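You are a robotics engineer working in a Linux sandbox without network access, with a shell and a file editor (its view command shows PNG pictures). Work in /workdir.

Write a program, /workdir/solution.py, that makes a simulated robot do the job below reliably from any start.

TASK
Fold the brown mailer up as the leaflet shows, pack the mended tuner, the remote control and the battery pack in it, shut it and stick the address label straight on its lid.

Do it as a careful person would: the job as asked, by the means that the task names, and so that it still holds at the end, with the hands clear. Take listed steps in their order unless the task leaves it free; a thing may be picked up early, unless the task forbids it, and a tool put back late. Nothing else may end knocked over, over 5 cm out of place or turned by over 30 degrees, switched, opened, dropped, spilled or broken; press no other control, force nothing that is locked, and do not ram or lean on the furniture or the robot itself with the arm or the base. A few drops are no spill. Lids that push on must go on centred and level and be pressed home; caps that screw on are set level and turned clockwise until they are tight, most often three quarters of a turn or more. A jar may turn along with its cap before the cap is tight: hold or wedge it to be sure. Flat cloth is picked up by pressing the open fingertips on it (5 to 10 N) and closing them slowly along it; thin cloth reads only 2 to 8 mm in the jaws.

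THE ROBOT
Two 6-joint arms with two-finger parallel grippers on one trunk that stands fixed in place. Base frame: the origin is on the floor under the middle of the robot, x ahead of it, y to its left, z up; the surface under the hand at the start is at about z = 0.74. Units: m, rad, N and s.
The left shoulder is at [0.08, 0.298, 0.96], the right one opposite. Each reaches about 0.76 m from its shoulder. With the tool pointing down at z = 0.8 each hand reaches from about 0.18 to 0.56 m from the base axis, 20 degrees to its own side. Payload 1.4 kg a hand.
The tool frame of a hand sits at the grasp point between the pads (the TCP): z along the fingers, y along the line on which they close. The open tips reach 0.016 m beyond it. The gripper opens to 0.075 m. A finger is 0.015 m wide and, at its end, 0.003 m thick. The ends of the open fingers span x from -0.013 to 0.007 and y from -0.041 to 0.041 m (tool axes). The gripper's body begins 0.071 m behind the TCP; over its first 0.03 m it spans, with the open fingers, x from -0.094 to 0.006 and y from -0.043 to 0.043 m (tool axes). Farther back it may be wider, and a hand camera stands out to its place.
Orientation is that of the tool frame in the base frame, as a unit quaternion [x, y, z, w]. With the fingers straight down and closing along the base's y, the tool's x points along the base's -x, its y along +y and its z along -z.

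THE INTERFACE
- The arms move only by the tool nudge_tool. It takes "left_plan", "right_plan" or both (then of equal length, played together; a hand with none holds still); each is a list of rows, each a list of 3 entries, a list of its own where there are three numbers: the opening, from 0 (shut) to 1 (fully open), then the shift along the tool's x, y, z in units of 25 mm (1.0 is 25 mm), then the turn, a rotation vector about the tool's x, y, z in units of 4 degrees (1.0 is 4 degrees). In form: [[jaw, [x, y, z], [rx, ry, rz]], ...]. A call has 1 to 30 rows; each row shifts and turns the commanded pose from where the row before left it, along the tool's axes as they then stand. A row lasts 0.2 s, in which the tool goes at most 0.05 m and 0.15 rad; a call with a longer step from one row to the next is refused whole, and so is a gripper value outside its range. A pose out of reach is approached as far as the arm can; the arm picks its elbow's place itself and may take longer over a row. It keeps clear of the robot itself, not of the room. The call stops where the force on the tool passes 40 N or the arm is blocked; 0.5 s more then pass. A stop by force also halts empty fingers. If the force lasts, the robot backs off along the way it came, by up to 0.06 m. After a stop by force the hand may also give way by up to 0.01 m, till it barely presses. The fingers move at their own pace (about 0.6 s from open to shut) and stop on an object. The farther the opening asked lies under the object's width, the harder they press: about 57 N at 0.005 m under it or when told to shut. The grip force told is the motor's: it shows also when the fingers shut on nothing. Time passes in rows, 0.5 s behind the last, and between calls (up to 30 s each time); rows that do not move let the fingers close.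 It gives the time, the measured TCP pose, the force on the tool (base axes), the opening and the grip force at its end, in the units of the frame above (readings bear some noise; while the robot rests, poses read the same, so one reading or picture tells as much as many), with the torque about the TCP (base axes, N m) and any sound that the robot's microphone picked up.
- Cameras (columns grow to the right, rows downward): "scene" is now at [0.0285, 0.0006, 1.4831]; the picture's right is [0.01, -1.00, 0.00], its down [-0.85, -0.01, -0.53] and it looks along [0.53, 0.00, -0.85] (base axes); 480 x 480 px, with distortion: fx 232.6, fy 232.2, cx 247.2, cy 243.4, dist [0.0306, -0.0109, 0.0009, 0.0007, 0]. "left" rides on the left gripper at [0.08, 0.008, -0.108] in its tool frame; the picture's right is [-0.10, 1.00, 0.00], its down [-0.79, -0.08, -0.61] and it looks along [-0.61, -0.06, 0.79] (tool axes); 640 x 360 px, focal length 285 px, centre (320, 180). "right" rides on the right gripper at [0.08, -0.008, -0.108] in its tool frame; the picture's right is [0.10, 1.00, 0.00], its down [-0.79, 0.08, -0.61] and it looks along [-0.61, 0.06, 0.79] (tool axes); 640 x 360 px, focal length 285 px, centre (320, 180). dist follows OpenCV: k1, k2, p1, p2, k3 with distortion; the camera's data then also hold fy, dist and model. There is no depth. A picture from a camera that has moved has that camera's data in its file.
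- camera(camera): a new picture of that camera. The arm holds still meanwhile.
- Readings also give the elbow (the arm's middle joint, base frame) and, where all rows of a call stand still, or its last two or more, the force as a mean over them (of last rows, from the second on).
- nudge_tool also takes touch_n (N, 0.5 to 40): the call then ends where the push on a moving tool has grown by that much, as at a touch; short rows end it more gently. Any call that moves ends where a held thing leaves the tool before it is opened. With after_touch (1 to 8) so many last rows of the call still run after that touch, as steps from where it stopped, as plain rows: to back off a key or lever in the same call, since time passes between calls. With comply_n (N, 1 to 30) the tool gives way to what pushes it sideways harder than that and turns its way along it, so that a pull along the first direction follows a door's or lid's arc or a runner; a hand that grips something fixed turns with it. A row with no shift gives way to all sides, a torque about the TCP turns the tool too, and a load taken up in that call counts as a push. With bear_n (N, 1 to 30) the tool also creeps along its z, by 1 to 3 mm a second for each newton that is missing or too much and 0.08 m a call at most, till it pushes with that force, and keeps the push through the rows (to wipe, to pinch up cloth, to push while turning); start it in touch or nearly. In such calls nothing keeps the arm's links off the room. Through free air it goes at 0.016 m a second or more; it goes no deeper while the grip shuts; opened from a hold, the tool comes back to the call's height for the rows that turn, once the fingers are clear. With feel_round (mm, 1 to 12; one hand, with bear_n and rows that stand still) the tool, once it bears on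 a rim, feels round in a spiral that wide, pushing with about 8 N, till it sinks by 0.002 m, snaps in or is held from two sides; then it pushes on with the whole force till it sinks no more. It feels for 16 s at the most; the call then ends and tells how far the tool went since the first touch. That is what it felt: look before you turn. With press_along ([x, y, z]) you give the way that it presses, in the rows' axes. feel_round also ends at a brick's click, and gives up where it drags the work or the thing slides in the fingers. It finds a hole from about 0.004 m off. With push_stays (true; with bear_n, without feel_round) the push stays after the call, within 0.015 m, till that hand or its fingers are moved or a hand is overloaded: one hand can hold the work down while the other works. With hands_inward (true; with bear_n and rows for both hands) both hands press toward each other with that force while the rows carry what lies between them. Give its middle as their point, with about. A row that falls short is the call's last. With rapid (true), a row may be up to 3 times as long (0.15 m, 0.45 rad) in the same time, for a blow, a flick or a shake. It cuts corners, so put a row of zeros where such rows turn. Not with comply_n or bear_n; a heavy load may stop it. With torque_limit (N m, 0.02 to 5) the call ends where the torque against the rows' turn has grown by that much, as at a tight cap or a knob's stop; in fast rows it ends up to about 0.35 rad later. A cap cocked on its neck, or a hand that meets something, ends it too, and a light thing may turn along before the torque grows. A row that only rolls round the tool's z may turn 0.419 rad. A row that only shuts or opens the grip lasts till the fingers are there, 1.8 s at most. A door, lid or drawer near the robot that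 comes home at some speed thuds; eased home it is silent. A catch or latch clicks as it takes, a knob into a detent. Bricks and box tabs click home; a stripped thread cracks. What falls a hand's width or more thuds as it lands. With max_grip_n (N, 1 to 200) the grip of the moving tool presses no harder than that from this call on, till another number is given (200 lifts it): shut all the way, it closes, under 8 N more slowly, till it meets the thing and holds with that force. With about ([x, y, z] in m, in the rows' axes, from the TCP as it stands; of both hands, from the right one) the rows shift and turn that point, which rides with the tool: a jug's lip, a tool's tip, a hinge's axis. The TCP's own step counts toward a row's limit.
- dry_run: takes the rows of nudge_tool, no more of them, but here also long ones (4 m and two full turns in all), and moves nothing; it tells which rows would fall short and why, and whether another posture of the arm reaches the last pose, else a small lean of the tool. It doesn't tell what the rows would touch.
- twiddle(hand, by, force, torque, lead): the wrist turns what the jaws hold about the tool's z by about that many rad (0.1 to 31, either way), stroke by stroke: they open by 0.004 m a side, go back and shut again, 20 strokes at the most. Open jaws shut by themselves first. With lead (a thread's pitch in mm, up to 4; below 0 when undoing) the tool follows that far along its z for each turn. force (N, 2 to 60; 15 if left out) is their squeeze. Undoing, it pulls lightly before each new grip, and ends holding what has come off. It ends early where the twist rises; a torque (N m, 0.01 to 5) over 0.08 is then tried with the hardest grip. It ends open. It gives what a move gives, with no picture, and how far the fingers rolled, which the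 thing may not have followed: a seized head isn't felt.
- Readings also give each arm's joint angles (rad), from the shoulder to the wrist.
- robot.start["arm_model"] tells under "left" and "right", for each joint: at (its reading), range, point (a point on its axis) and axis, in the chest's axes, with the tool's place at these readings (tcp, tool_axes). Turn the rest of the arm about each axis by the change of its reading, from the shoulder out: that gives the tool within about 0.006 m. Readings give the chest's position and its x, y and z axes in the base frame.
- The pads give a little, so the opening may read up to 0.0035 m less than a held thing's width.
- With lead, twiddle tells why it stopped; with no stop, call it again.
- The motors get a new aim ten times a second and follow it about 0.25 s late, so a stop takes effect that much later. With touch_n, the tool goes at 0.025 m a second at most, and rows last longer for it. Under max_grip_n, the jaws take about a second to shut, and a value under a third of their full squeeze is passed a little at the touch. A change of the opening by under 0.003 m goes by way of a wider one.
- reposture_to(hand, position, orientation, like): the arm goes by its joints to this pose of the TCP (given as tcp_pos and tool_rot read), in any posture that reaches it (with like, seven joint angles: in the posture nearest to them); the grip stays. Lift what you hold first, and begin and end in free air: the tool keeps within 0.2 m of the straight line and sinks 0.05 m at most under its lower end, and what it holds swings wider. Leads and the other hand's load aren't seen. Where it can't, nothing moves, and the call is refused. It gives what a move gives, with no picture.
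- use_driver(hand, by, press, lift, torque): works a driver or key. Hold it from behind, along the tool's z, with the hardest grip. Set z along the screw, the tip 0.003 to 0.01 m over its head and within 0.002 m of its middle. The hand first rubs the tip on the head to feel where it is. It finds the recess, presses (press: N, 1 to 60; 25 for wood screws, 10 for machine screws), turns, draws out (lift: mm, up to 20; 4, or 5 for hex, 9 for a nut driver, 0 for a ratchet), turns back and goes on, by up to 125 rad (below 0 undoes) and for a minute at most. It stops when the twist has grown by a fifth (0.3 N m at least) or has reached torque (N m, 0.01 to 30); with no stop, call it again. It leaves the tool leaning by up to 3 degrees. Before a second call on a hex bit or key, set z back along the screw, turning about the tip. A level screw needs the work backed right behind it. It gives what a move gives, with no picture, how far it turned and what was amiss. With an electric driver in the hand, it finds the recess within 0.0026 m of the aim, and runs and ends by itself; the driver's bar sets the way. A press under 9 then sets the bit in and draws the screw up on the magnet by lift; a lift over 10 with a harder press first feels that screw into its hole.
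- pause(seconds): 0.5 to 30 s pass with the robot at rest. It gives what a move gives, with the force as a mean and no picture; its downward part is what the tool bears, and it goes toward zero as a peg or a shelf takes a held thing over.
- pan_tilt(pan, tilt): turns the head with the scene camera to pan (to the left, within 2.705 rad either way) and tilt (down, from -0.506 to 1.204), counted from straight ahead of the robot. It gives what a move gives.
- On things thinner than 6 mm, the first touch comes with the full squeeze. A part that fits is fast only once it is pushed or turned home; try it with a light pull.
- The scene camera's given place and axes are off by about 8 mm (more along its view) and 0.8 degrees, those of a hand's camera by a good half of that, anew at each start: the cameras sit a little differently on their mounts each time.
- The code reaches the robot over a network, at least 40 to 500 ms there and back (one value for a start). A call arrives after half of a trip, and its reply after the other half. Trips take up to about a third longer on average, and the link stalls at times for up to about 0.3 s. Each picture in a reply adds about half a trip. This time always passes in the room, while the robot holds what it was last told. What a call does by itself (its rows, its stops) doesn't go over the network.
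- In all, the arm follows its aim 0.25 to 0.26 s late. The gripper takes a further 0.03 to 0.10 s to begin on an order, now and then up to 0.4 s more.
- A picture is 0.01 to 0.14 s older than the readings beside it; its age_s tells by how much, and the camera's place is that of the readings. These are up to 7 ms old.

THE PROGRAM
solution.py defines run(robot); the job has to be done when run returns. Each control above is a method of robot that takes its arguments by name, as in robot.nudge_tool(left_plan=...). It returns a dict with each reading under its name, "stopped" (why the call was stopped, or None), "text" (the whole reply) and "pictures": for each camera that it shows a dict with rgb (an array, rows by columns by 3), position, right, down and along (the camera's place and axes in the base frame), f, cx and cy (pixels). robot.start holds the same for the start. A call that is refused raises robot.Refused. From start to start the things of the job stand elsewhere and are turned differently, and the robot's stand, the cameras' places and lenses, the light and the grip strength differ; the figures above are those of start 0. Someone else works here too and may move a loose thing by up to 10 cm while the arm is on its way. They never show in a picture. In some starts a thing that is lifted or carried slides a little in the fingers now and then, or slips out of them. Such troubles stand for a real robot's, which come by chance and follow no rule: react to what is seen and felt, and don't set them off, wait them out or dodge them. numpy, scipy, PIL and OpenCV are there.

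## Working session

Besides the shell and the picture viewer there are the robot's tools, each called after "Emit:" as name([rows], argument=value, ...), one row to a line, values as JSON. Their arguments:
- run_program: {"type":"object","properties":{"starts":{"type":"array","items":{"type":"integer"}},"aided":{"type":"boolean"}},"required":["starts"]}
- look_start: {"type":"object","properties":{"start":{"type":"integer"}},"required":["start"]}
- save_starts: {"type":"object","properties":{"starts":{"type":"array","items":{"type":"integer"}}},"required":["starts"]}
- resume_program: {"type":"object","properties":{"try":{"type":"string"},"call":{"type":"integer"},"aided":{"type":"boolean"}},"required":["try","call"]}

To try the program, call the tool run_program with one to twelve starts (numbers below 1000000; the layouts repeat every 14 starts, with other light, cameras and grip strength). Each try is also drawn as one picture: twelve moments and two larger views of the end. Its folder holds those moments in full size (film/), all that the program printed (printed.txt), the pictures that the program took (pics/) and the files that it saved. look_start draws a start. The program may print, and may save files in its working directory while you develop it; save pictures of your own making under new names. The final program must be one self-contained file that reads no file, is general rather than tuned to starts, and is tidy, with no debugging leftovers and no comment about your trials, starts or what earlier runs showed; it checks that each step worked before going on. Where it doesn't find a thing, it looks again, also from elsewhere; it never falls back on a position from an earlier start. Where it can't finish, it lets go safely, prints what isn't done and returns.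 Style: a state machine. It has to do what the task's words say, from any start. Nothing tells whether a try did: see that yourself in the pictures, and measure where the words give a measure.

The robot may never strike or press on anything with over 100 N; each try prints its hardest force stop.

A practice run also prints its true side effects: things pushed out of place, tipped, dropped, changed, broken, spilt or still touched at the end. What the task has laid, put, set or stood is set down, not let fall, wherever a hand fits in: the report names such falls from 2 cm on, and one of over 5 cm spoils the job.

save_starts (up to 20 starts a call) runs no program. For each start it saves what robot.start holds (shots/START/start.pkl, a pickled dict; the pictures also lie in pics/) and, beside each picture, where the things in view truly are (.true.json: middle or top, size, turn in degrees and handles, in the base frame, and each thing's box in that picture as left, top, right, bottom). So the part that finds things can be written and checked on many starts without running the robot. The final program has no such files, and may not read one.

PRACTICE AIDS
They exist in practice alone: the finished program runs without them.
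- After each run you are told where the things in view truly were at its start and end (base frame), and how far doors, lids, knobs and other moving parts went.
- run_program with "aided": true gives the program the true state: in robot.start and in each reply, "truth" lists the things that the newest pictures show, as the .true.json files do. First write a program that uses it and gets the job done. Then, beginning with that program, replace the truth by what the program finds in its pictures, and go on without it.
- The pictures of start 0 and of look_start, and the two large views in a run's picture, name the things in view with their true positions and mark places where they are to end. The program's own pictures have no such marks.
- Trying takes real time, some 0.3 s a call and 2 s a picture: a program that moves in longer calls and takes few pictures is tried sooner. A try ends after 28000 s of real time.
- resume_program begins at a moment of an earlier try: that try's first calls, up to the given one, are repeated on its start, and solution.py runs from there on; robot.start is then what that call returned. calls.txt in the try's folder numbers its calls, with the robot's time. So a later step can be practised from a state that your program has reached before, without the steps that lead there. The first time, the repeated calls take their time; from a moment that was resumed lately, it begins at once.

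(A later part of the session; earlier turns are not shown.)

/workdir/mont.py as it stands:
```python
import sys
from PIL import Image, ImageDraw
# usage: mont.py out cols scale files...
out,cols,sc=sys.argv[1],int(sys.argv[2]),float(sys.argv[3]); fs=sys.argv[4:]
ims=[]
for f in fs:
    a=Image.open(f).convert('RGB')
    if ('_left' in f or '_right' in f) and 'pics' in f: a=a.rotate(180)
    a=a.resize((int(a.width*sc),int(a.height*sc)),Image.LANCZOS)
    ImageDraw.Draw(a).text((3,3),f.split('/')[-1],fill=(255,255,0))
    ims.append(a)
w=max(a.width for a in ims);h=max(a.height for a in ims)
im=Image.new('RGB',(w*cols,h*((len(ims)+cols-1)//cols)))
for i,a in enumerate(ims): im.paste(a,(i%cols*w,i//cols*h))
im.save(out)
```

View /workdir/v/a.png

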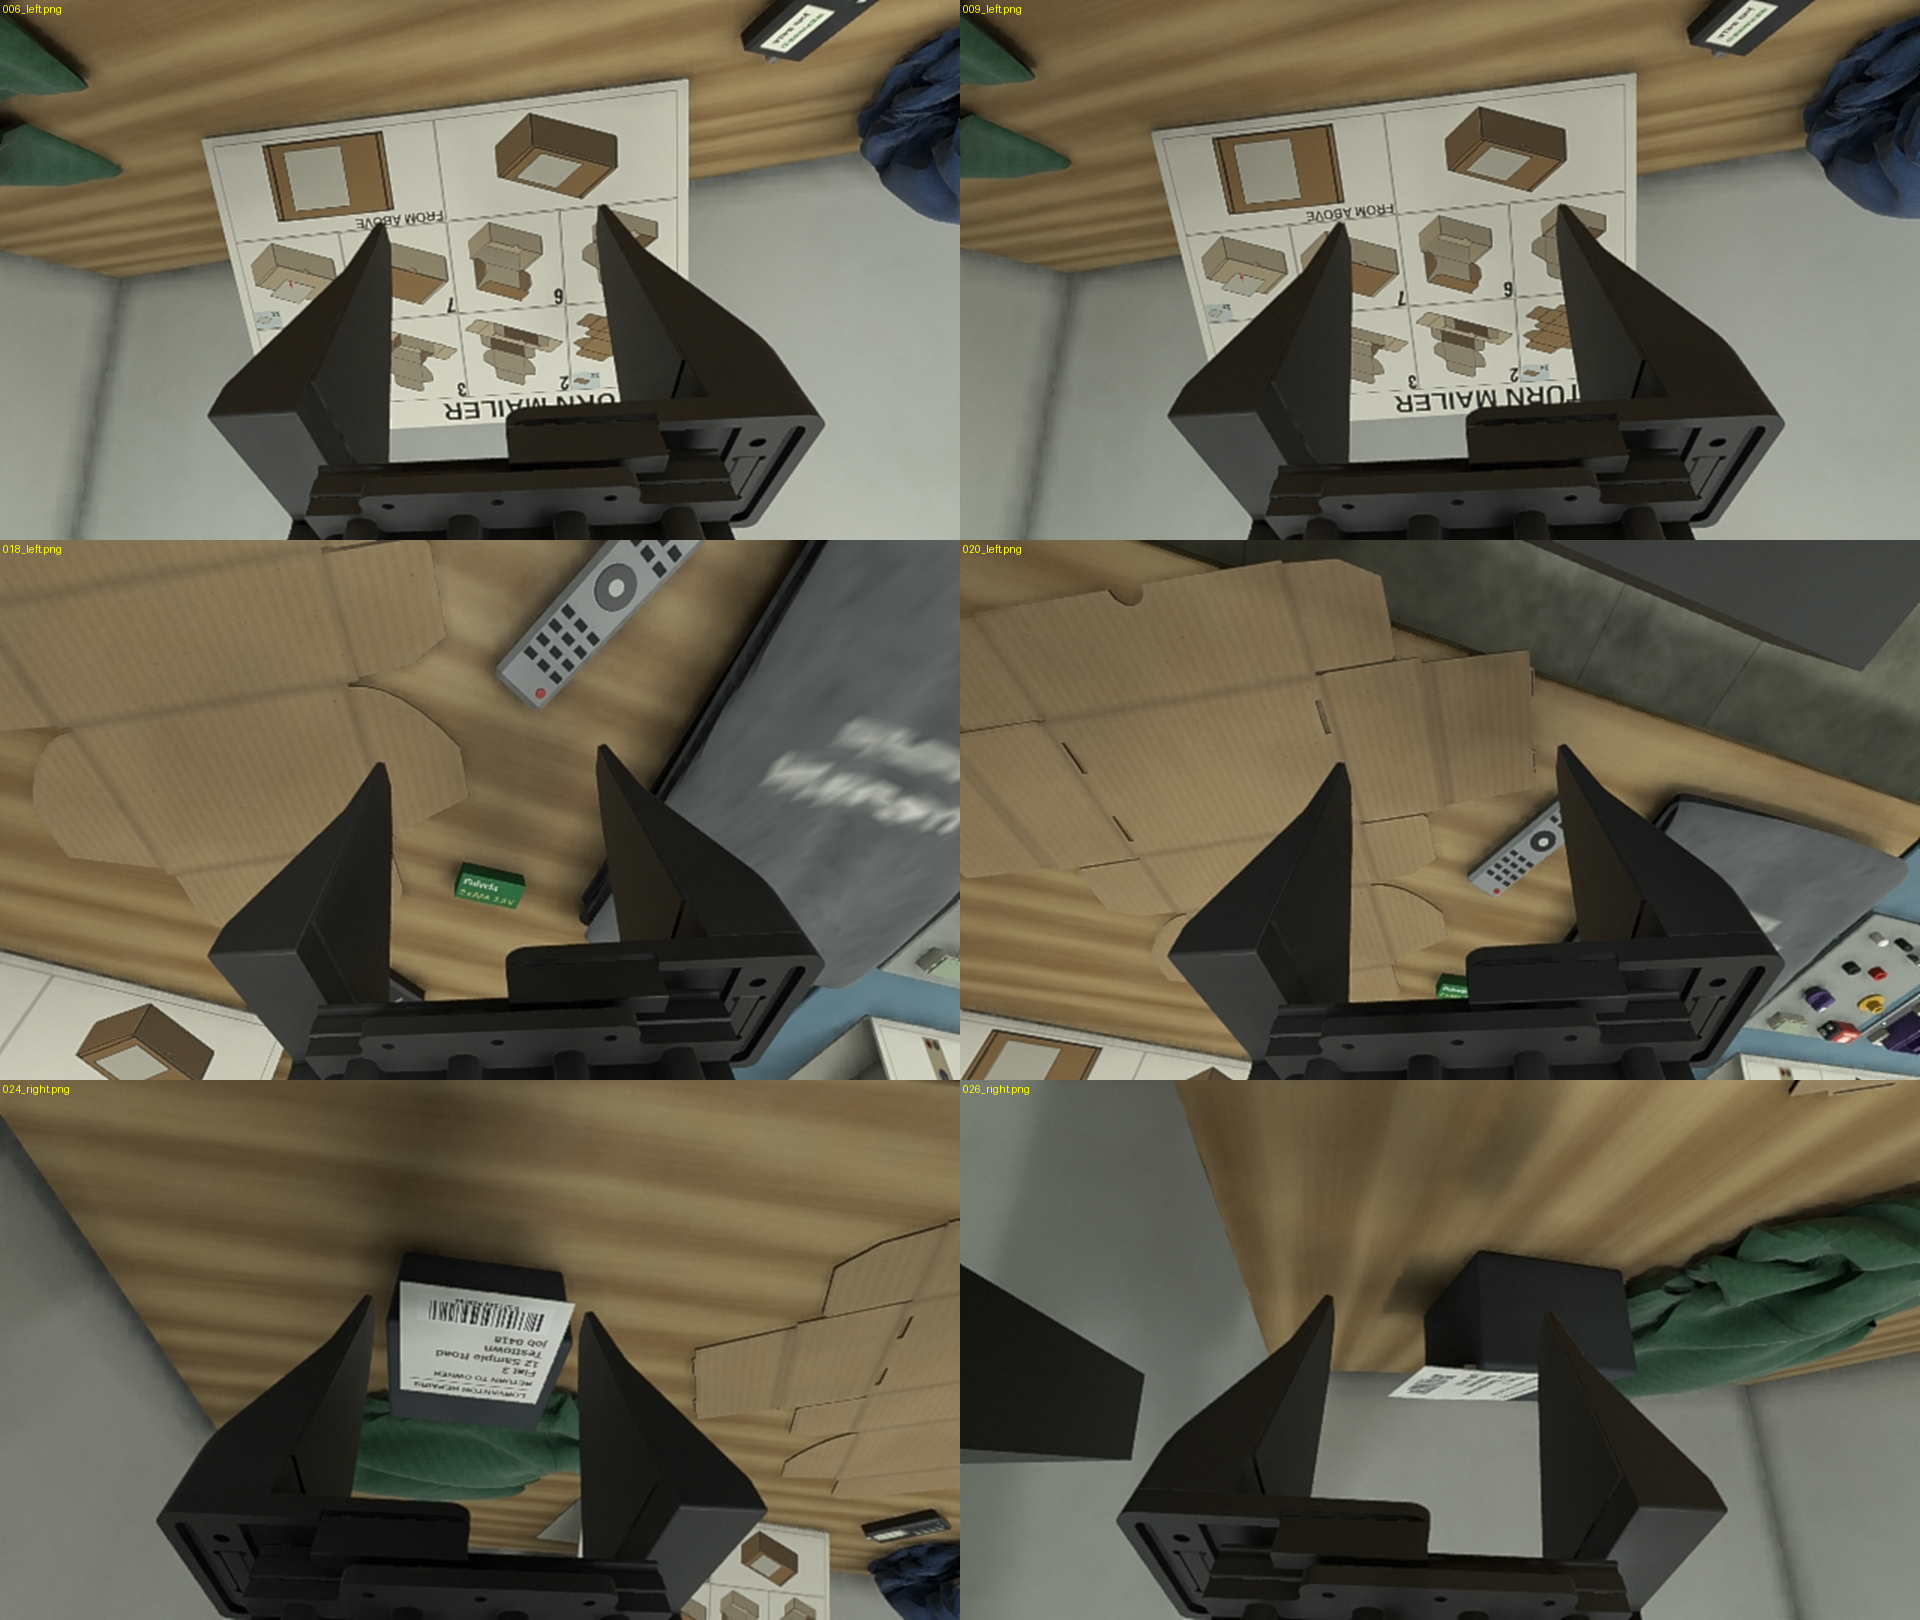

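View /workdir/runs/002_start0/film.png

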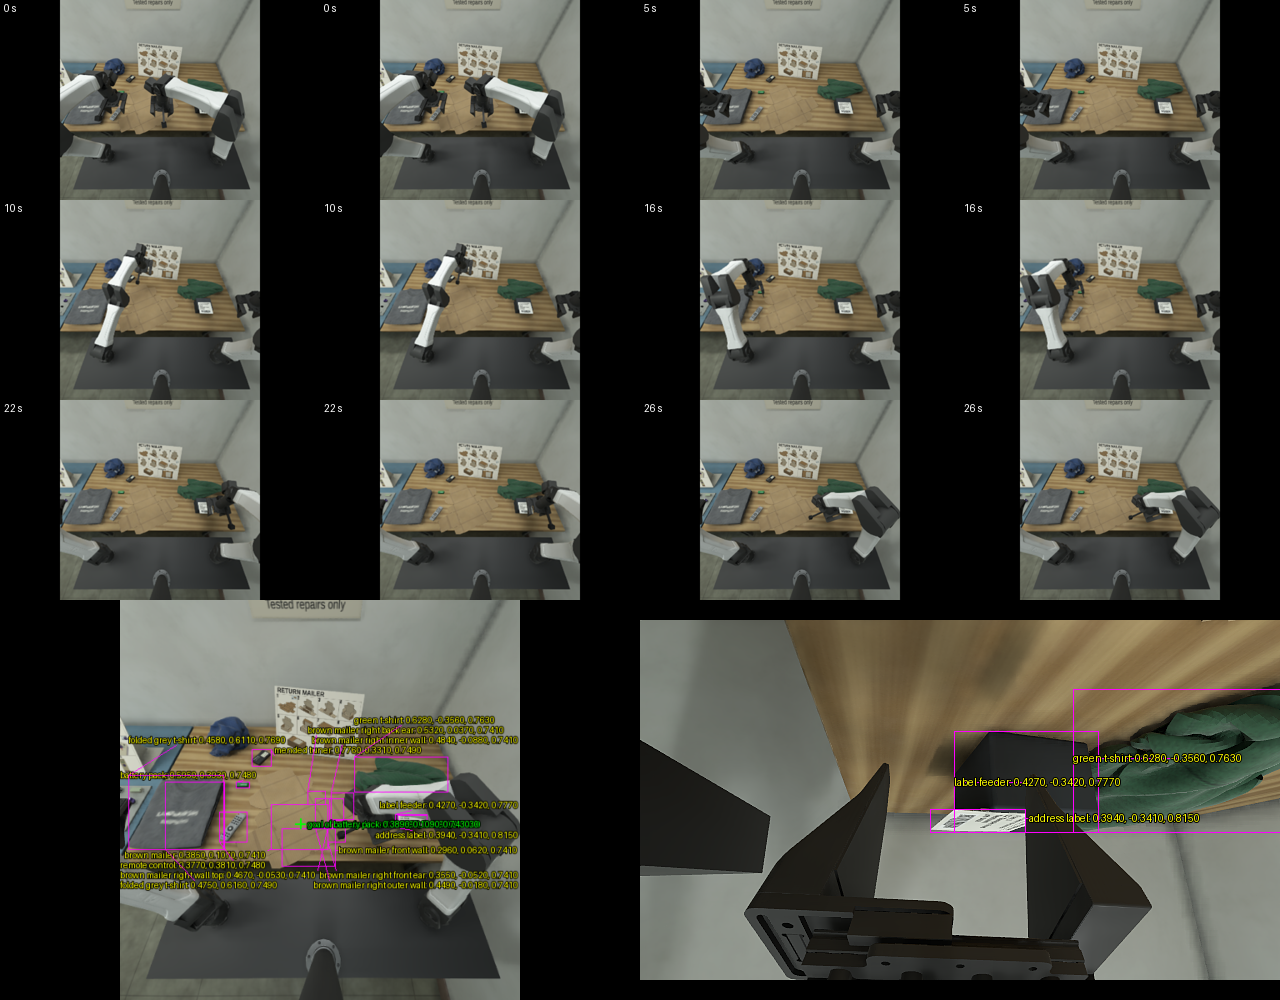

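```bash
cd /workdir; mkdir -p src; cat > src/kin.py <<'EOF'
import numpy as np
from scipy.spatial.transform import Rotation as Rot

def rot(axis, deg):
    a = np.asarray(axis, float)
    return Rot.from_rotvec(a / np.linalg.norm(a) * np.radians(deg)).as_matrix()
X, Y, Z = np.eye(3)
DOWN = np.diag([-1.0, 1.0, -1.0])
def rodr(a, t):
    K = np.array([[0, -a[2], a[1]], [a[2], 0, -a[0]], [-a[1], a[0], 0]])
    return np.eye(3) + np.sin(t) * K + (1 - np.cos(t)) * K @ K
def logr(R):
    return Rot.from_matrix(R).as_rotvec()

class Kin:
    def __init__(self, start, hand):
        m = start['arm_model'][hand]
        use = [0, 1, 3, 4, 5, 6]
        c = np.array(start['chest position'])
        self.q0 = np.array(m['at'])[use]
        self.lim = np.array(m['range'])[use]
        self.pt = np.array(m['point'])[use] + c
        self.ax = np.array(m['axis'])[use]
        self.ax /= np.linalg.norm(self.ax, axis=1)[:, None]
        self.tcp = np.array(m['tcp']) + c
        self.R0 = Rot.from_matrix(np.array(m['tool_axes']).T).as_matrix()
    def fk(self, q, full=False):
        R, t = np.eye(3), np.zeros(3)
        pts, axs = [], []
        for i in range(6):
            pts.append(R @ self.pt[i] + t); axs.append(R @ self.ax[i])
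            Ri = rodr(self.ax[i], q[i] - self.q0[i])
            t = t + R @ (self.pt[i] - Ri @ self.pt[i]); R = R @ Ri
        p, Rt = R @ self.tcp + t, R @ self.R0
        return (p, Rt, np.array(pts), np.array(axs)) if full else (p, Rt)
    def ik(self, p, R, q=None, n=60):
        q = np.array(self.q0 if q is None else q, float)
        for _ in range(n):
            pc, Rc, pts, axs = self.fk(q, True)
            e = np.r_[p - pc, 0.2 * logr(R @ Rc.T)]
            if e @ e < 1e-9: break
            J = np.vstack([np.cross(axs, pc - pts).T, 0.2 * axs.T])
            dq = np.linalg.solve(J.T @ J + 1e-4 * np.eye(6), J.T @ e)
            q = np.clip(q + dq * min(1, 0.4 / np.abs(dq).max()), self.lim[:, 0], self.lim[:, 1])
        return q, np.linalg.norm(e)
EOF
python3 -c "
import sys;sys.path.insert(0,'src')
from kin import *
import pickle
np.set_printoptions(precision=4,suppress=True,linewidth=200)
for s in [0,3,4,10]:
  d=pickle.load(open(f'shots/{s}/start.pkl','rb'))
  print(d['chest position'],d['head pan, tilt'],d['pictures']['scene']['position'],d['pictures']['scene']['f'],d['pictures']['left']['f'],d['left_tcp_pos'],d['left_tool_rot'],d['right_tcp_pos'],d['right_tool_rot'])
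  for h in ['left','right']:
    k=Kin(d,h)
    p,R,pts,axs=k.fk([0,0,np.pi/2,0,np.pi/2,0],True)
    if s==0: print(p,R,pts,axs,sep='\n')
    print(p,np.abs(k.R0-Rot.from_quat(d[h+'_tool_rot']).as_matrix()).max())
    c=d['pictures'][h];print(k.R0.T@(c['position']-d[h+'_tcp_pos']),k.R0.T@c['along'])
"

```

```text
[0.0, -0.0001, 0.9601] [0.007, 1.012] [0.0285 0.0006 1.4831] 232.6 285.3 [0.2863, 0.2708, 0.9602] [0.004, 1.0, -0.008, 0.002] [0.2702, -0.0091, 0.9617] [-0.01, 1.0, 0.001, 0.001]
[0.5653 0.2998 1.2401]
[[-0.      0.0001  1.    ]
 [ 0.0001  1.     -0.0001]
 [-1.      0.0001 -0.    ]]
[[0.06   0.2999 0.9192]
 [0.08   0.2999 0.9601]
 [0.08   0.2998 1.2241]
 [0.325  0.2998 1.2841]
 [0.399  0.2999 1.3236]
 [0.4343 0.2999 1.2841]]
[[ 0.      0.     -1.    ]
 [ 0.0001  1.      0.    ]
 [ 0.0001  1.     -0.    ]
 [ 0.0001  1.     -0.    ]
 [-0.      0.      1.    ]
 [-1.      0.0001  0.    ]]
[0.5653 0.2998 1.2401] 0.000855253173499021
[ 0.0804  0.0077 -0.1084] [-0.6095 -0.0608  0.7905]
[ 0.5653 -0.3001  1.2401]
[[-0.0001  0.      1.    ]
 [ 0.0001  1.     -0.    ]
 [-1.      0.0001 -0.0001]]
[[ 0.06   -0.3001  0.9192]
 [ 0.08   -0.3001  0.9601]
 [ 0.08   -0.3001  1.2241]
 [ 0.325  -0.3001  1.2841]
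 [ 0.399  -0.3001  1.3236]
 [ 0.4343 -0.3001  1.2841]]
[[ 0.      0.      1.    ]
 [ 0.0001  1.      0.    ]
 [ 0.0001  1.      0.    ]
 [ 0.0001  1.     -0.    ]
 [-0.0001  0.     -1.    ]
 [ 1.     -0.     -0.0001]]
[ 0.5653 -0.3001  1.2401] 0.0010981847511224718
[ 0.0795 -0.0082 -0.1068] [-0.6097  0.0588  0.7905]
[-0.0, -0.0001, 0.96] [-0.297, 1.14] [ 0.0158 -0.0189  1.4741] 245.3 285.3 [0.2752, 0.4469, 0.9571] [-0.005, 1.0, 0.0, -0.009] [0.2996, -0.1439, 0.9607] [-0.005, 1.0, 0.007, -0.003]
[0.5652 0.3    1.24  ] 0.0008038930979663936
[ 0.0802  0.0082 -0.1087] [-0.6104 -0.0592  0.7899]
[ 0.5652 -0.3001  1.2401] 0.0009518988289528314
[ 0.08   -0.0084 -0.107 ] [-0.6103  0.0599  0.79  ]
[0.0001, -0.0, 0.96] [-0.234, 1.201] [ 0.0121 -0.0138  1.4704] 210.8 285.3 [0.2531, 0.4693, 0.9881] [-0.005, 1.0, -0.003, -0.009] [0.2668, -0.4509, 0.9843] [0.006, 1.0, -0.002, -0.009]
[0.5653 0.3    1.24  ] 0.001105491726936688
[ 0.0799  0.0073 -0.1084] [-0.6084 -0.061   0.7913]
[ 0.5654 -0.3001  1.24  ] 0.0020548700653565607
[ 0.0804 -0.0075 -0.1067] [-0.6084  0.0583  0.7915]
[0.0002, -0.0001, 0.96] [-0.075, 1.079] [ 0.0233 -0.0053  1.4783] 254.1 285.3 [0.2246, 0.5019, 0.9845] [-0.006, 1.0, 0.006, -0.004] [0.2612, -0.077, 0.9896] [-0.009, 1.0, -0.001, 0.001]
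[0.5656 0.3    1.24  ] 0.0006530169231352707
[ 0.0803  0.0083 -0.1084] [-0.6097 -0.0568  0.7906]
[ 0.5655 -0.3001  1.24  ] 0.0007998488712044893
[ 0.0801 -0.0084 -0.1073] [-0.6096  0.0628  0.7901]
```

```bash
cd /workdir; cat > src/exp1.py <<'EOF'
np.set_printoptions(precision=4,suppress=True,linewidth=200)
def ori(yaw=0,pitch=0,roll=0):
    return rot(Z,yaw)@rot(Y,-pitch)@DOWN@rot(Z,roll)
def run(robot):
    r=robot.start
    cmd={h:(np.array(r[h+'_tcp_pos']),Rot.from_quat(r[h+'_tool_rot']).as_matrix()) for h in('left','right')}
    K={h:Kin(r,h) for h in cmd}
    T={}
    def note(r):
        for t in r.get('truth',[]) or []:
            T[t['name']]=t
    def go(h,p,R,jaw=1,**kw):
        p=np.array(p,float);p0,R0=cmd[h]
        q,e=K[h].ik(p,R)
        if e>1e-3: print('unreachable',p,q,e);return
        rv=logr(R0.T@R)
        n=int(max(np.linalg.norm(p-p0)/0.04,np.linalg.norm(rv)/0.13))+1
        rows=[];Rc=R0
        for i in range(n):
            rows.append([jaw,list(Rc.T@((p-p0)/n)/0.025),list(np.degrees(rv/n)/4)])
            Rc=Rc@Rot.from_rotvec(rv/n).as_matrix()
        r=robot.nudge_tool(**{h+'_plan':rows},**kw)
        cmd[h]=(p,R)
        qm=np.array(r[h+'_joint angles'])[[0,1,3,4,5,6]]
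        print(h,p,'err',np.array(r[h+'_tcp_pos'])-p,np.round(np.degrees(logr(Rot.from_quat(r[h+'_tool_rot']).as_matrix()@R.T)),1),'dq',np.round(qm-q,3),r[h+'_ft_force'],r['stopped'],r['t'])
        note(r)
        return r
    go('left',[0.25,0.45,1.0],ori(0))
    go('right',[0.25,-0.45,1.0],ori(0))
    r=robot.camera(camera='scene');note(r)
    L=np.array([0.74,-0.06,0.87]) if 'mailer leaflet' not in T else np.array(T['mailer leaflet']['centre'])
    print(L)
    for i in range(3): go('left',[0.25,0.45,1.0],ori(0))
    for i in range(8): go('left',[0.25+0.002*i,0.45,1.0],ori(0))
    for i in range(8): go('left',[0.27+0.02*i,0.45-0.03*i,1.0],ori(0))
    for dy in (0.12,-0.0):
      for z in (0.93,0.82):
        go('left',[L[0]-0.15,L[1]+dy+0.03,z],ori(-15,48))
        note(robot.camera(camera='left'))
    go('left',[0.3,0.35,1.0],ori(0))
    go('right',[0.4,-0.3,1.0],ori(15,30))
    for z in (0.93,0.82):
        go('right',[L[0]-0.15,L[1]-0.12,z],ori(15,48))
        note(robot.camera(camera='right'))
    c=np.array(T['brown mailer']['centre'])
    go('right',c+[0,0,0.1],ori(20,0),0)
    for z in (0.05,0.03,0.02,0.015,0.01,0.005,0,-0.005,-0.01,-0.01,-0.01,0,0.01,0.02,0.05):
        go('right',c+[0,0,z],ori(20,0),0)
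    r=go('right',c+[0,0,-0.01],ori(20,0),0,touch_n=4);print(r['text'])
    r=go('right',c+[0,0,-0.01],ori(20,0),0)
    r=go('right',c+[0,0,0.03],ori(20,0),0)
    note(robot.camera(camera='right'))
EOF
cat src/kin.py src/exp1.py > solution.py
```

```text
(no output)
```

Emit:
run_program(starts=[7], aided=true)

```text
start 7: the program ran to its end; ended at 75 s after 56 calls; force stops 0; side effects: none; picture: runs/003_start7/film.png
truly, at the start (base frame, m): brown mailer middle [0.339, -0.079, 0.741], turned -87.0 degrees; mended tuner middle [0.462, 0.175, 0.749], turned 24.0 degrees; brown mailer inside top [0.343, -0.079, 0.743], turned -87.0 degrees; remote control middle [0.224, 0.223, 0.748], turned -91.0 degrees; battery pack middle [0.563, 0.225, 0.748], turned -43.0 degrees; address label middle [0.284, -0.462, 0.815], turned -100.0 degrees; brown mailer front wall middle [0.238, -0.084, 0.741], turned to 0.0 degrees (shut 90.0, open 0.0); brown mailer right outer wall middle [0.345, -0.219, 0.741], turned to -0.0 degrees (shut 90.0, open 0.0); brown mailer right front ear middle [0.245, -0.212, 0.741], turned to -0.0 degrees (shut 90.0, open 0.0); brown mailer right wall top middle [0.347, -0.259, 0.741], turned to 0.0 degrees (shut 90.0, open 0.0); brown mailer left front ear middle [0.234, 0.045, 0.741], turned to -0.0 degrees (shut 90.0, open 0.0); brown mailer back wall middle [0.439, -0.074, 0.741], turned to 0.0 degrees (shut 90.0, open 0.0); brown mailer left wall top middle [0.33, 0.101, 0.741], turned to 0.0 degrees (shut 90.0, open 0.0); brown mailer right back ear middle [0.444, -0.203, 0.741], turned to 0.0 degrees (shut 90.0, open 0.0); brown mailer left outer wall middle [0.332, 0.061, 0.741], turned to 0.0 degrees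 (shut 90.0, open 0.0); brown mailer left inner wall middle [0.329, 0.14, 0.741], turned to 0.0 degrees (shut 90.0, open 0.0)
truly, at the end (base frame, m): brown mailer middle [0.338, -0.079, 0.741], turned -87.0 degrees; mended tuner middle [0.462, 0.175, 0.749], turned 24.0 degrees; brown mailer inside top [0.342, -0.079, 0.743], turned -87.0 degrees; remote control middle [0.224, 0.223, 0.748], turned -91.0 degrees; battery pack middle [0.563, 0.225, 0.748], turned -43.0 degrees; address label middle [0.284, -0.462, 0.815], turned -100.0 degrees; brown mailer back wall middle [0.439, -0.075, 0.741], turned to -0.0 degrees (shut 90.0, open 0.0); brown mailer front wall middle [0.238, -0.084, 0.742], turned to 0.0 degrees (shut 90.0, open 0.0); brown mailer right outer wall middle [0.345, -0.219, 0.742], turned to 0.0 degrees (shut 90.0, open 0.0); brown mailer left outer wall middle [0.332, 0.061, 0.742], turned to 0.0 degrees (shut 90.0, open 0.0); brown mailer right back ear middle [0.443, -0.203, 0.742], turned to 0.0 degrees (shut 90.0, open 0.0); brown mailer right front ear middle [0.245, -0.212, 0.742], turned to 0.0 degrees (shut 90.0, open 0.0); brown mailer left back ear middle [0.432, 0.054, 0.742], turned to 0.0 degrees (shut 90.0, open 0.0); brown mailer right wall top middle [0.347, -0.259, 0.742], turned to -0.0 degrees (shut 90.0, open 0.0); brown mailer left front ear middle [0.233, 0.045, 0.742], turned to 0.0 degrees (shut 90.0, open 0.0); brown mailer left wall top middle [0.33, 0.101, 0.742], turned to 0.0 degrees (shut 90.0, open 0.0)
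truly, parts that move: brown mailer front wall turns from 90 (shut) to 0 (open) degrees: 0 at the start, 0 to 0 on the way, 0 at the end; brown mailer right outer wall turns from 90 (shut) to 0 (open) degrees: -0 at the start, -0 to -0 on the way, 0 at the end; brown mailer right front ear turns from 90 (shut) to 0 (open) degrees: -0 at the start, -0 to -0 on the way, 0 at the end; brown mailer right wall top turns from 90 (shut) to 0 (open) degrees: 0 at the start, 0 to 0 on the way, -0 at the end; brown mailer left front ear turns from 90 (shut) to 0 (open) degrees: -0 at the start, -0 to -0 on the way, 0 at the end; brown mailer back wall turns from 90 (shut) to 0 (open) degrees: 0 at the start, 0 to 0 on the way, -0 at the end; brown mailer left wall top turns from 90 (shut) to 0 (open) degrees: 0 at the start, 0 to 0 on the way, 0 at the end; brown mailer right back ear turns from 90 (shut) to 0 (open) degrees: 0 at the start, 0 to 0 on the way, 0 at the end
.2] None 61.8
right [ 0.339 -0.079  0.731] err [0.007  0.0016 0.0262] [ 0.3 -1.5  0.5] dq [-0.001 -0.064 -0.015  0.054  0.012 -0.008] [-0.6, -1.5, 13.4] None 62.9
right [ 0.339 -0.079  0.731] err [0.007  0.0016 0.0262] [ 0.3 -1.5  0.5] dq [-0.001 -0.064 -0.015  0.054  0.012 -0.008] [-0.6, -1.4, 14.0] None 64.1
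right [ 0.339 -0.079  0.741] err [0.007  0.0017 0.0168] [ 0.3 -1.6  0.5] dq [-0.001 -0.041 -0.013  0.028  0.012 -0.008] [-0.2, -0.2, 9.9] None 65.2
right [ 0.339 -0.079  0.751] err [0.0067 0.002  0.0076] [ 0.3 -1.5  0.5] dq [-0.    -0.018 -0.009  0.003  0.012 -0.008] [1.0, 0.2, 5.8] None 66.5
right [ 0.339 -0.079  0.761] err [ 0.0063  0.001  -0.0016] [ 0.3 -1.5  0.4] dq [-0.001  0.004 -0.004 -0.021  0.012 -0.01 ] [2.3, 2.4, 0.2] None 67.6
right [ 0.339 -0.079  0.791] err [-0.0027 -0.0053 -0.013 ] [-1.1  0.4  0.5] dq [-0.001  0.024  0.021 -0.029  0.012 -0.01 ] [-0.8, -0.4, -1.6] None 68.8
right [ 0.339 -0.079  0.731] err [0.0062 0.0012 0.0282] [ 0.1 -1.5  0.5] dq [-0.    -0.069 -0.016  0.063  0.014 -0.01 ] [-0.2, -0.2, 0.9] stopped in row 2 (right hand): the force on the tool changed by as much as was asked; the commanded pose now lies on the row's line, as far along as the tool got 72.1
t: 72.1
left_tcp_pos: [0.3013, 0.349, 0.9957]
left_tool_rot: [-0.003, 1.0, -0.002, -0.007]
left_ft_force: [-0.5, -0.5, -0.1]
left_torque: [-0.02, -0.01, 0.01]
left_gripper_width: 0.0749
left_gripper_force: 0.2
left_joint angles: [-0.171, 0.08, 0.0, 1.682, 1.395, 1.569, -0.166]
left_elbow: [0.101, 0.3071, 1.2229]
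right_tcp_pos: [0.3452, -0.0778, 0.7592]
right_tool_rot: [-0.178, 0.984, -0.001, 0.013]
right_ft_force: [-0.2, -0.2, 0.9]
right_torque: [-0.02, -0.04, -0.02]
right_gripper_width: 0.0
right_gripper_force: 44.5
right_joint angles: [0.635, 0.744, 0.0, 1.723, 0.653, 1.585, 0.276]
right_elbow: [0.22, -0.1821, 1.1539]
right joints allow a turn about the tool's z of: [1.745, -2.443]
chest position: [0.0001, -0.0001, 0.96]
chest axes: [[1.0, 0.0, 0.0], [0.0, 1.0, 0.0], [0.0, 0.0, 1.0]]
head pan, tilt: [-0.302, 1.18]
stopped in row 2 (right hand): the force on the tool changed by as much as was asked; the commanded pose now lies on the row's line, as far along as the tool got
right [ 0.339 -0.079  0.731] err [0.0061 0.0012 0.0282] [ 0.1 -1.5  0.5] dq [-0.    -0.069 -0.016  0.063  0.014 -0.01 ] [-0.6, 0.0, 1.5] None 73.3
right [ 0.339 -0.079  0.771] err [ 0.001  -0.0023  0.0138] [-0.5 -0.6  0.6] dq [-0.    -0.033 -0.01   0.04   0.014 -0.01 ] [0.3, -0.3, -1.0] None 74.6
```

```bash
cd /workdir; grep -E "err|unreach" runs/003_start7/printed.txt | cut -c1-170 | sed -n '1,7p;12,45p'; python3 mont.py v/a.png 2 1.5 $(ls runs/003_start7/pics/*.png | grep -v -E "000_|scene" | head -6)
```

```text
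left [0.25 0.45 1.  ] err [-0.0044 -0.0042 -0.0006] [-0.1  0.3  1.9] dq [ 0.002 -0.015  0.018  0.002  0.002  0.037] [-1.6, -0.6, -1.1] None 2.8
right [ 0.25 -0.45  1.  ] err [-0.0001  0.003  -0.0029] [-0.1 -0.7 -1.9] dq [ 0.001 -0.013  0.022 -0.02  -0.004  0.038] [-2.3, 1.7, -2.0] None 5.5
left [0.25 0.45 1.  ] err [-0.0043 -0.0022 -0.0002] [0.  0.3 0.6] dq [-0.001 -0.014  0.016  0.002  0.002  0.009] [-2.6, -2.0, -1.6] None 7.3
left [0.25 0.45 1.  ] err [-0.0042 -0.0021 -0.0001] [0.  0.3 0.6] dq [-0.001 -0.014  0.015  0.002  0.002  0.009] [-3.0, -2.0, -2.1] None 8.5
left [0.25 0.45 1.  ] err [-0.0041 -0.002  -0.0001] [0.  0.2 0.6] dq [-0.001 -0.014  0.015  0.002  0.002  0.009] [-1.6, -2.1, -2.4] None 9.6
left [0.25 0.45 1.  ] err [-0.004  -0.0019  0.    ] [0.  0.2 0.6] dq [-0.001 -0.014  0.015  0.002  0.002  0.009] [-2.6, -2.3, -1.3] None 10.7
left [0.252 0.45  1.   ] err [-0.0046 -0.0016  0.0002] [0.1 0.2 0.5] dq [-0.002 -0.014  0.015  0.002  0.002  0.005] [-2.3, -2.0, -2.8] None 11.9
left [0.262 0.45  1.   ] err [-0.006   0.0003 -0.0009] [0.  0.2 0.1] dq [-0.011 -0.017  0.021 -0.002  0.002 -0.009] [-4.0, -1.8, -1.6] None 17.7
left [0.264 0.45  1.   ] err [-0.005   0.001  -0.0002] [ 0.1  0.  -0.1] dq [-0.01  -0.017  0.018 -0.003  0.002 -0.012] [-4.1, -0.7, -2.3] None 18.8
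left [0.27 0.45 1.  ] err [-0.0044  0.0015 -0.0009] [ 0.2 -0.1 -0.2] dq [-0.011 -0.013  0.018 -0.006  0.002 -0.014] [-3.1, -1.2, -2.4] None 20.1
left [0.29 0.42 1.  ] err [-0.0027  0.002  -0.0002] [ 0.3 -0.3 -1.5] dq [-0.006 -0.015  0.017 -0.01   0.002 -0.03 ] [-3.0, -1.9, -2.6] None 21.2
left [0.31 0.39 1.  ] err [-0.0016  0.0022  0.0005] [ 0.2 -0.7 -1.5] dq [-0.004 -0.016  0.014 -0.01   0.    -0.03 ] [-3.8, -0.6, -1.7] None 22.4
left [0.33 0.36 1.  ] err [-0.0032  0.0021  0.0003] [ 0.1 -0.8 -1.4] dq [-0.006 -0.023  0.024 -0.015 -0.002 -0.031] [-3.3, -1.2, -2.9] None 23.5
left [0.35 0.33 1.  ] err [-0.0026  0.0017  0.0012] [ 0.  -1.  -1.4] dq [-0.004 -0.026  0.023 -0.015 -0.002 -0.027] [-4.1, 0.2, -2.5] None 24.7
left [0.37 0.3  1.  ] err [-0.001   0.0019  0.0011] [-0.2 -1.1 -1.3] dq [-0.003 -0.021  0.02  -0.018 -0.004 -0.026] [-3.7, -0.6, -2.4] None 25.8
left [0.39 0.27 1.  ] err [0.0018 0.001  0.0007] [-0.3 -1.6 -1.3] dq [-0.001 -0.019  0.019 -0.028 -0.004 -0.022] [-4.1, -0.2, -2.0] None 26.9
left [0.41 0.24 1.  ] err [ 0.0171 -0.0014 -0.0014] [-0.9 -4.9 -1.1] dq [-0.003 -0.018  0.023 -0.093 -0.005 -0.022] [-4.1, -0.1, -3.7] None 28.1
left [0.59 0.09 0.93] err [-0.0103  0.0002  0.0043] [-0.9  2.2  0. ] dq [ 0.    -0.022 -0.001  0.054 -0.018  0.02 ] [1.1, 0.3, 1.4] None 30.4
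left [0.59 0.09 0.82] err [-0.0042 -0.0005  0.0066] [-0.5  1.7 -0. ] dq [-0.002 -0.017 -0.016  0.057 -0.015  0.013] [0.2, 0.1, 0.4] None 32.7
left [ 0.59 -0.03  0.93] err [ 0.0052 -0.0057  0.0223] [-2.6 -3.1 -1.7] dq [-0.004 -0.039  0.024 -0.058 -0.028 -0.019] [-6.0, 3.7, -0.2] None 35.3
left [ 0.59 -0.03  0.82] err [-0.0031  0.0018  0.0108] [ 0.5  1.2 -1.1] dq [-0.004 -0.021 -0.016  0.056 -0.018 -0.014] [-0.1, 0.4, 0.7] None 37.5
left [0.3  0.35 1.  ] err [ 0.0049 -0.0022 -0.0077] [-0.1  0.3  1.3] dq [ 0.007  0.021  0.008 -0.023 -0.002  0.028] [0.1, -0.2, -1.2] None 41.7
right [ 0.4 -0.3  1. ] err [-0.0054 -0.0043 -0.0003] [-1.3  1.4  0.7] dq [-0.003  0.003 -0.011  0.035  0.014 -0.024] [1.2, 0.1, 1.7] None 43.8
right [ 0.59 -0.18  0.93] err [-0.016  -0.0021 -0.0036] [-0.5  2.3  1.3] dq [-0.002 -0.031  0.038  0.035 -0.018 -0.016] [-3.9, -1.3, -1.9] None 45.9
right [ 0.59 -0.18  0.82] err [-0.0076 -0.0011  0.0026] [-0.6  1.9  0.7] dq [-0.002 -0.02  -0.002  0.056 -0.009 -0.011] [1.1, -1.0, 1.2] None 48.1
right [ 0.339 -0.079  0.841] err [ 0.0033 -0.0027 -0.0065] [ 0.  -1.5  1.3] dq [-0.003 -0.006  0.033 -0.048  0.014 -0.024] [-2.5, -1.4, -1.9] None 51.1
right [ 0.339 -0.079  0.791] err [ 0.0021 -0.0018  0.0068] [-0.2 -0.8  0.5] dq [-0.001 -0.02   0.     0.011  0.012 -0.01 ] [0.0, -0.5, 2.2] None 52.6
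right [ 0.339 -0.079  0.771] err [ 0.0027 -0.001   0.0079] [-0.2 -1.   0.6] dq [-0.    -0.021 -0.003  0.014  0.012 -0.01 ] [-0.4, 0.9, 1.5] None 53.7
right [ 0.339 -0.079  0.761] err [0.0051 0.0005 0.0088] [ 0.1 -1.4  0.5] dq [-0.001 -0.023 -0.006  0.009  0.012 -0.01 ] [0.7, 0.9, 1.3] None 54.9
right [ 0.339 -0.079  0.756] err [0.0059 0.0012 0.0094] [ 0.1 -1.4  0.5] dq [-0.001 -0.023 -0.007  0.008  0.012 -0.01 ] [0.3, 0.0, 2.1] None 56.0
right [ 0.339 -0.079  0.751] err [0.0062 0.0012 0.0102] [ 0.1 -1.4  0.5] dq [-0.001 -0.025 -0.009  0.01   0.012 -0.01 ] [0.3, 0.7, 1.3] None 57.2
right [ 0.339 -0.079  0.746] err [0.007  0.0017 0.012 ] [ 0.3 -1.6  0.5] dq [-0.001 -0.03  -0.011  0.016  0.012 -0.01 ] [0.8, -0.7, 3.7] None 58.3
right [ 0.339 -0.079  0.741] err [0.007  0.0017 0.0166] [ 0.3 -1.6  0.5] dq [-0.001 -0.041 -0.013  0.028  0.012 -0.008] [-0.5, -0.1, 6.8] None 59.5
right [ 0.339 -0.079  0.736] err [0.0071 0.0015 0.0216] [ 0.3 -1.6  0.4] dq [-0.001 -0.053 -0.014  0.042  0.012 -0.01 ] [-0.7, -0.9, 9.3] None 60.6
right [ 0.339 -0.079  0.731] err [0.0067 0.002  0.0262] [ 0.3 -1.5  0.5] dq [-0.    -0.064 -0.015  0.054  0.012 -0.008] [-0.4, -1.3, 11.2] None 61.8
right [ 0.339 -0.079  0.731] err [0.007  0.0016 0.0262] [ 0.3 -1.5  0.5] dq [-0.001 -0.064 -0.015  0.054  0.012 -0.008] [-0.6, -1.5, 13.4] None 62.9
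right [ 0.339 -0.079  0.731] err [0.007  0.0016 0.0262] [ 0.3 -1.5  0.5] dq [-0.001 -0.064 -0.015  0.054  0.012 -0.008] [-0.6, -1.4, 14.0] None 64.1
right [ 0.339 -0.079  0.741] err [0.007  0.0017 0.0168] [ 0.3 -1.6  0.5] dq [-0.001 -0.041 -0.013  0.028  0.012 -0.008] [-0.2, -0.2, 9.9] None 65.2
right [ 0.339 -0.079  0.751] err [0.0067 0.002  0.0076] [ 0.3 -1.5  0.5] dq [-0.    -0.018 -0.009  0.003  0.012 -0.008] [1.0, 0.2, 5.8] None 66.5
right [ 0.339 -0.079  0.761] err [ 0.0063  0.001  -0.0016] [ 0.3 -1.5  0.4] dq [-0.001  0.004 -0.004 -0.021  0.012 -0.01 ] [2.3, 2.4, 0.2] None 67.6
right [ 0.339 -0.079  0.791] err [-0.0027 -0.0053 -0.013 ] [-1.1  0.4  0.5] dq [-0.001  0.024  0.021 -0.029  0.012 -0.01 ] [-0.8, -0.4, -1.6] None 68.8
```

View /workdir/v/a.png

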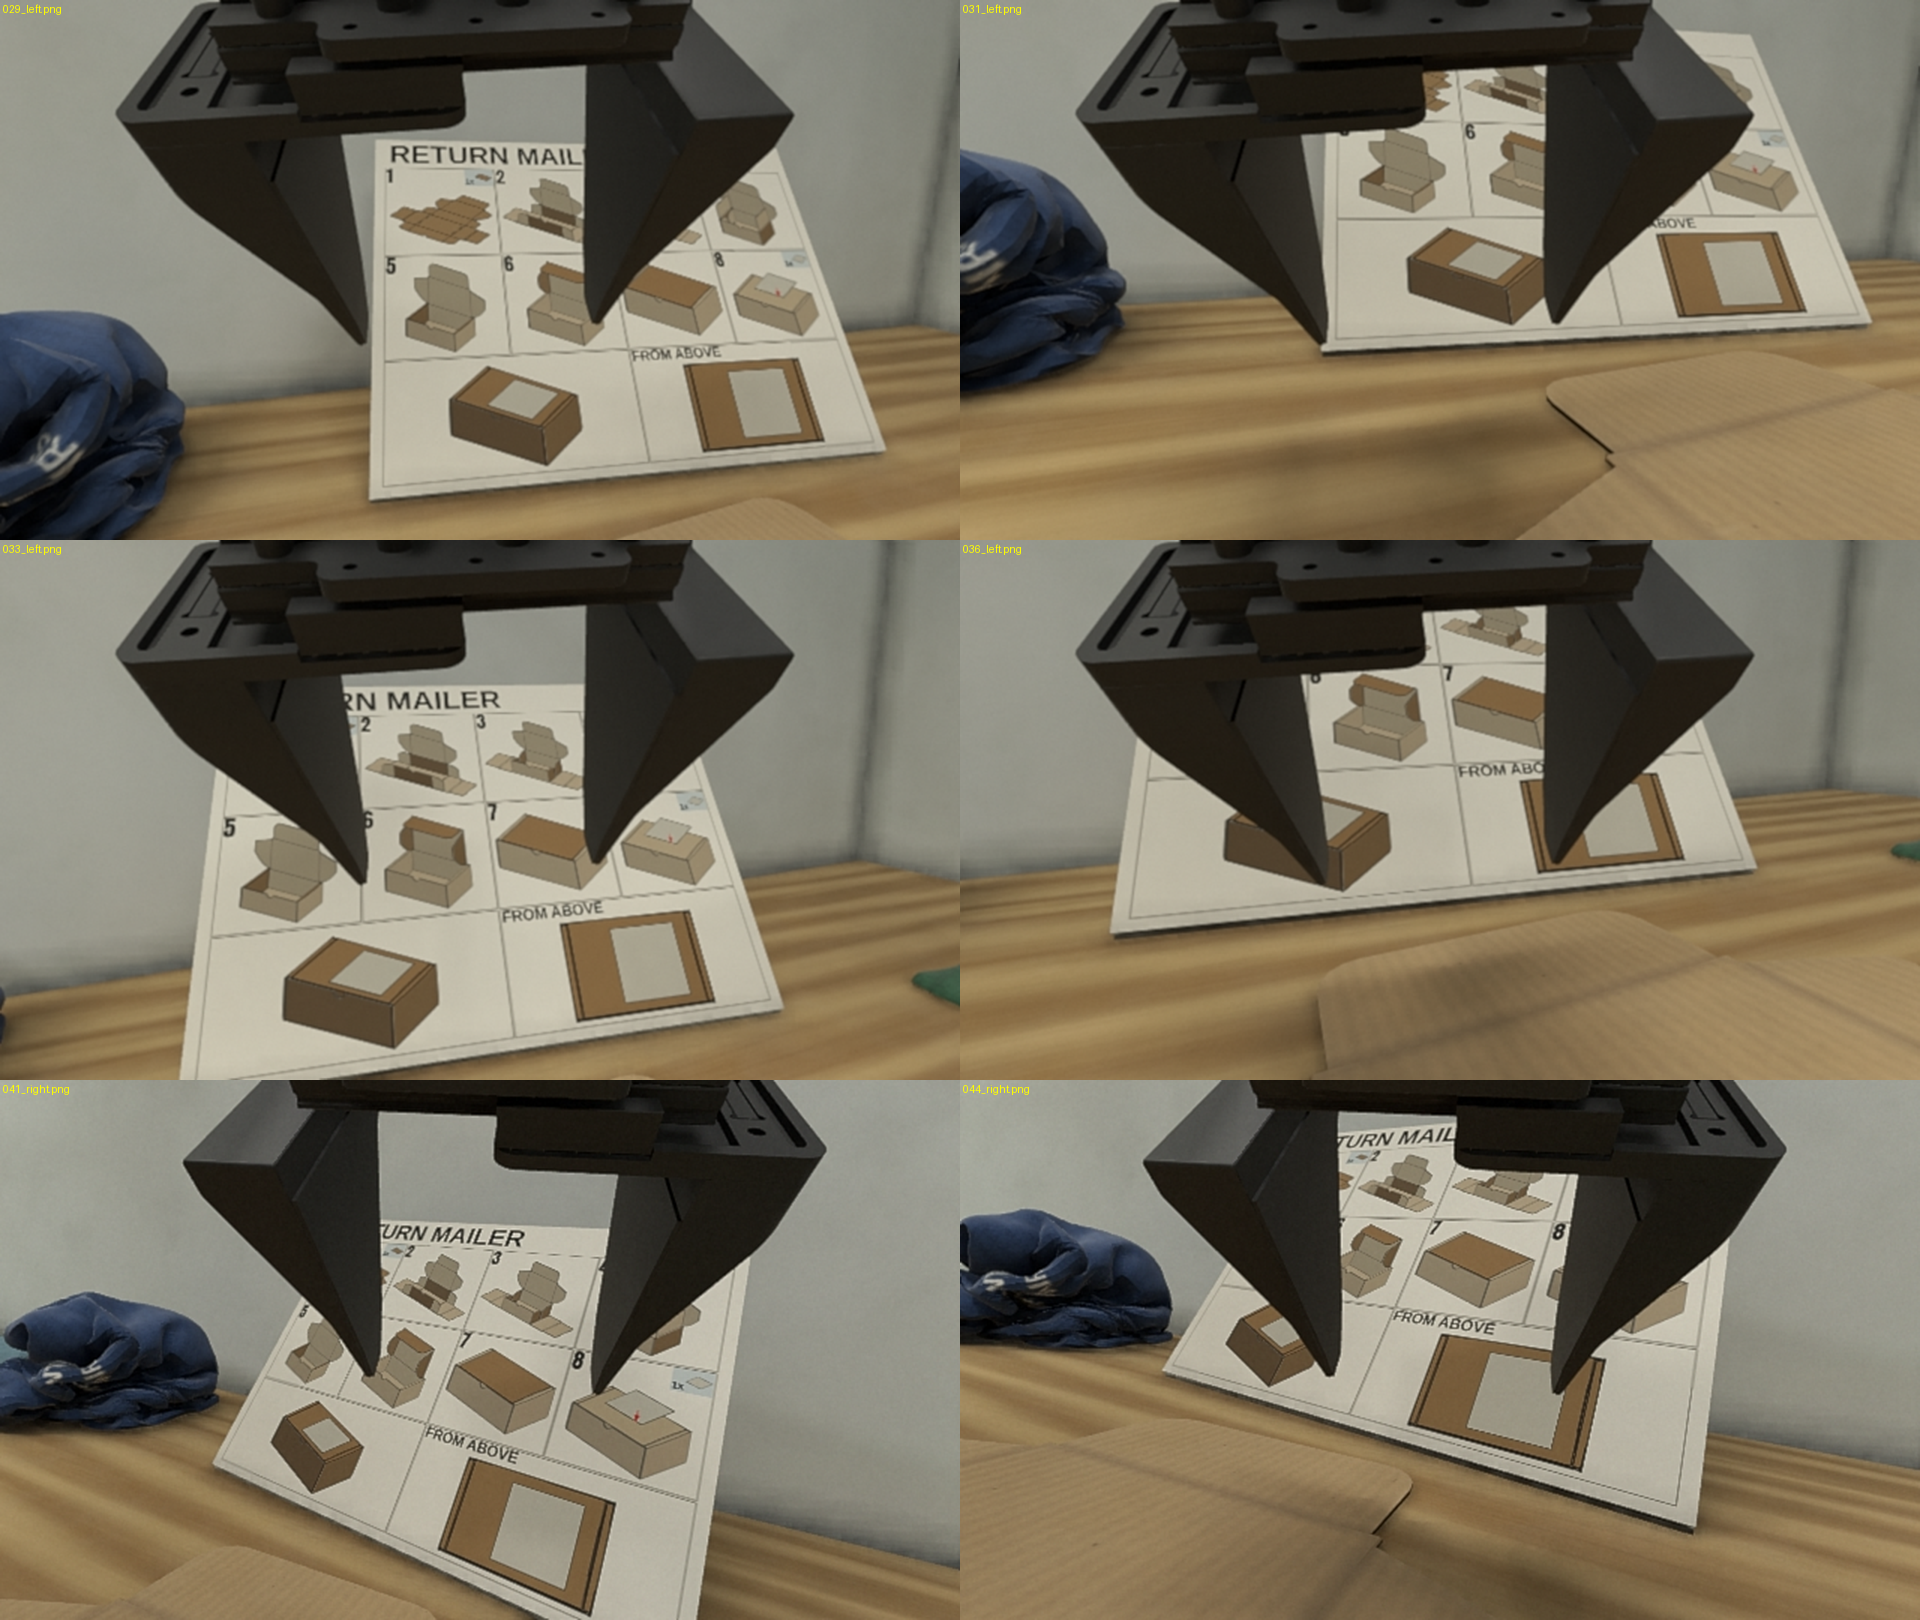

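```bash
cd /workdir
cat > src/exp2.py <<'EOF'
import pickle,time
np.set_printoptions(precision=4,suppress=True,linewidth=200)
def ori(yaw=0,pitch=0,roll=0):
    return rot(Z,yaw)@rot(Y,-pitch)@DOWN@rot(Z,roll)
H=('left','right')
def run(robot):
    r=robot.start
    t0=time.time()
    rng=np.random.default_rng(1)
    cmd={h:(np.array(r[h+'_tcp_pos']),Rot.from_quat(r[h+'_tool_rot']).as_matrix()) for h in H}
    K={h:Kin(r,h) for h in cmd}
    Q={h:K[h].q0 for h in H}
    log=[]
    def go(tg,jaw=1,still=2,**kw):
        n=1
        for h in tg:
            p,R=tg[h];p0,R0=cmd[h]
            n=max(n,int(max(np.linalg.norm(p-p0)/0.02,np.linalg.norm(logr(R0.T@R))/0.1))+1)
        n=min(n,27)
        plans={}
        for h in tg:
            p,R=tg[h];p0,R0=cmd[h];rv=logr(R0.T@R)
            rows=[];Rc=R0
            for i in range(n):
                rows.append([jaw,list(Rc.T@((p-p0)/n)/0.025),list(np.degrees(rv/n)/4)])
                Rc=Rc@Rot.from_rotvec(rv/n).as_matrix()
            plans[h+'_plan']=rows+[[jaw,[0,0,0],[0,0,0]]]*still
            cmd[h]=(p,R);Q[h]=K[h].ik(p,R,Q[h])[0]
        r=robot.nudge_tool(**plans,**kw)
        log.append({h:(Q[h].copy(),np.array(r[h+'_joint angles'])[[0,1,3,4,5,6]],r[h+'_ft_force'],r[h+'_torque'],r[h+'_tcp_pos'],r[h+'_tool_rot']) for h in H})
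        if r['stopped']: print(r['stopped'])
        return r
    for k in range(14):
        tg={}
        for h,s in zip(H,(1,-1)):
            while 1:
                p=np.array([rng.uniform(0.25,0.5),s*rng.uniform(0.12,0.3),rng.uniform(0.86,0.92)]);R=ori(-s*rng.uniform(0,70),rng.uniform(0,50),rng.uniform(-40,40))
                q,e=K[h].ik(p,R)
                if e<1e-4 and q[2]>0.7 and (q>K[h].lim[:,0]+0.15).all() and (q<K[h].lim[:,1]-0.15).all():break
            tg[h]=(p,R)
        go(tg)
        for d in ([0.09,0,-0.09,0]+([0.01]*10+[0]+[-0.01]*10 if k<2 else [])):
            go({h:K[h].fk(Q[h]+d*np.array([1,-1,1,-1,1,1])) for h in H})
    pickle.dump(log,open('log.pkl','wb'))
    print(time.time()-t0)
    go({'left':(np.array([0.36,0.12,0.95]),ori(0,0)),'right':(np.array([0.36,-0.12,0.95]),ori(60,30))})
    go({'left':(np.array([0.36,0.08,0.90]),ori(0,0)),'right':(np.array([0.38,-0.04,0.95]),ori(90,52))})
    robot.camera(camera='right')
    go({'left':(np.array([0.38,0.08,0.90]),ori(-90,0))})
    robot.camera(camera='right')
    go({'left':(np.array([0.38,0.08,0.90]),ori(-90,0))},jaw=0,still=5)
    robot.camera(camera='right')
    robot.camera(camera='left')
    print(time.time()-t0)
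EOF
cat src/kin.py src/exp2.py > solution.py
```

```text
(no output)
```

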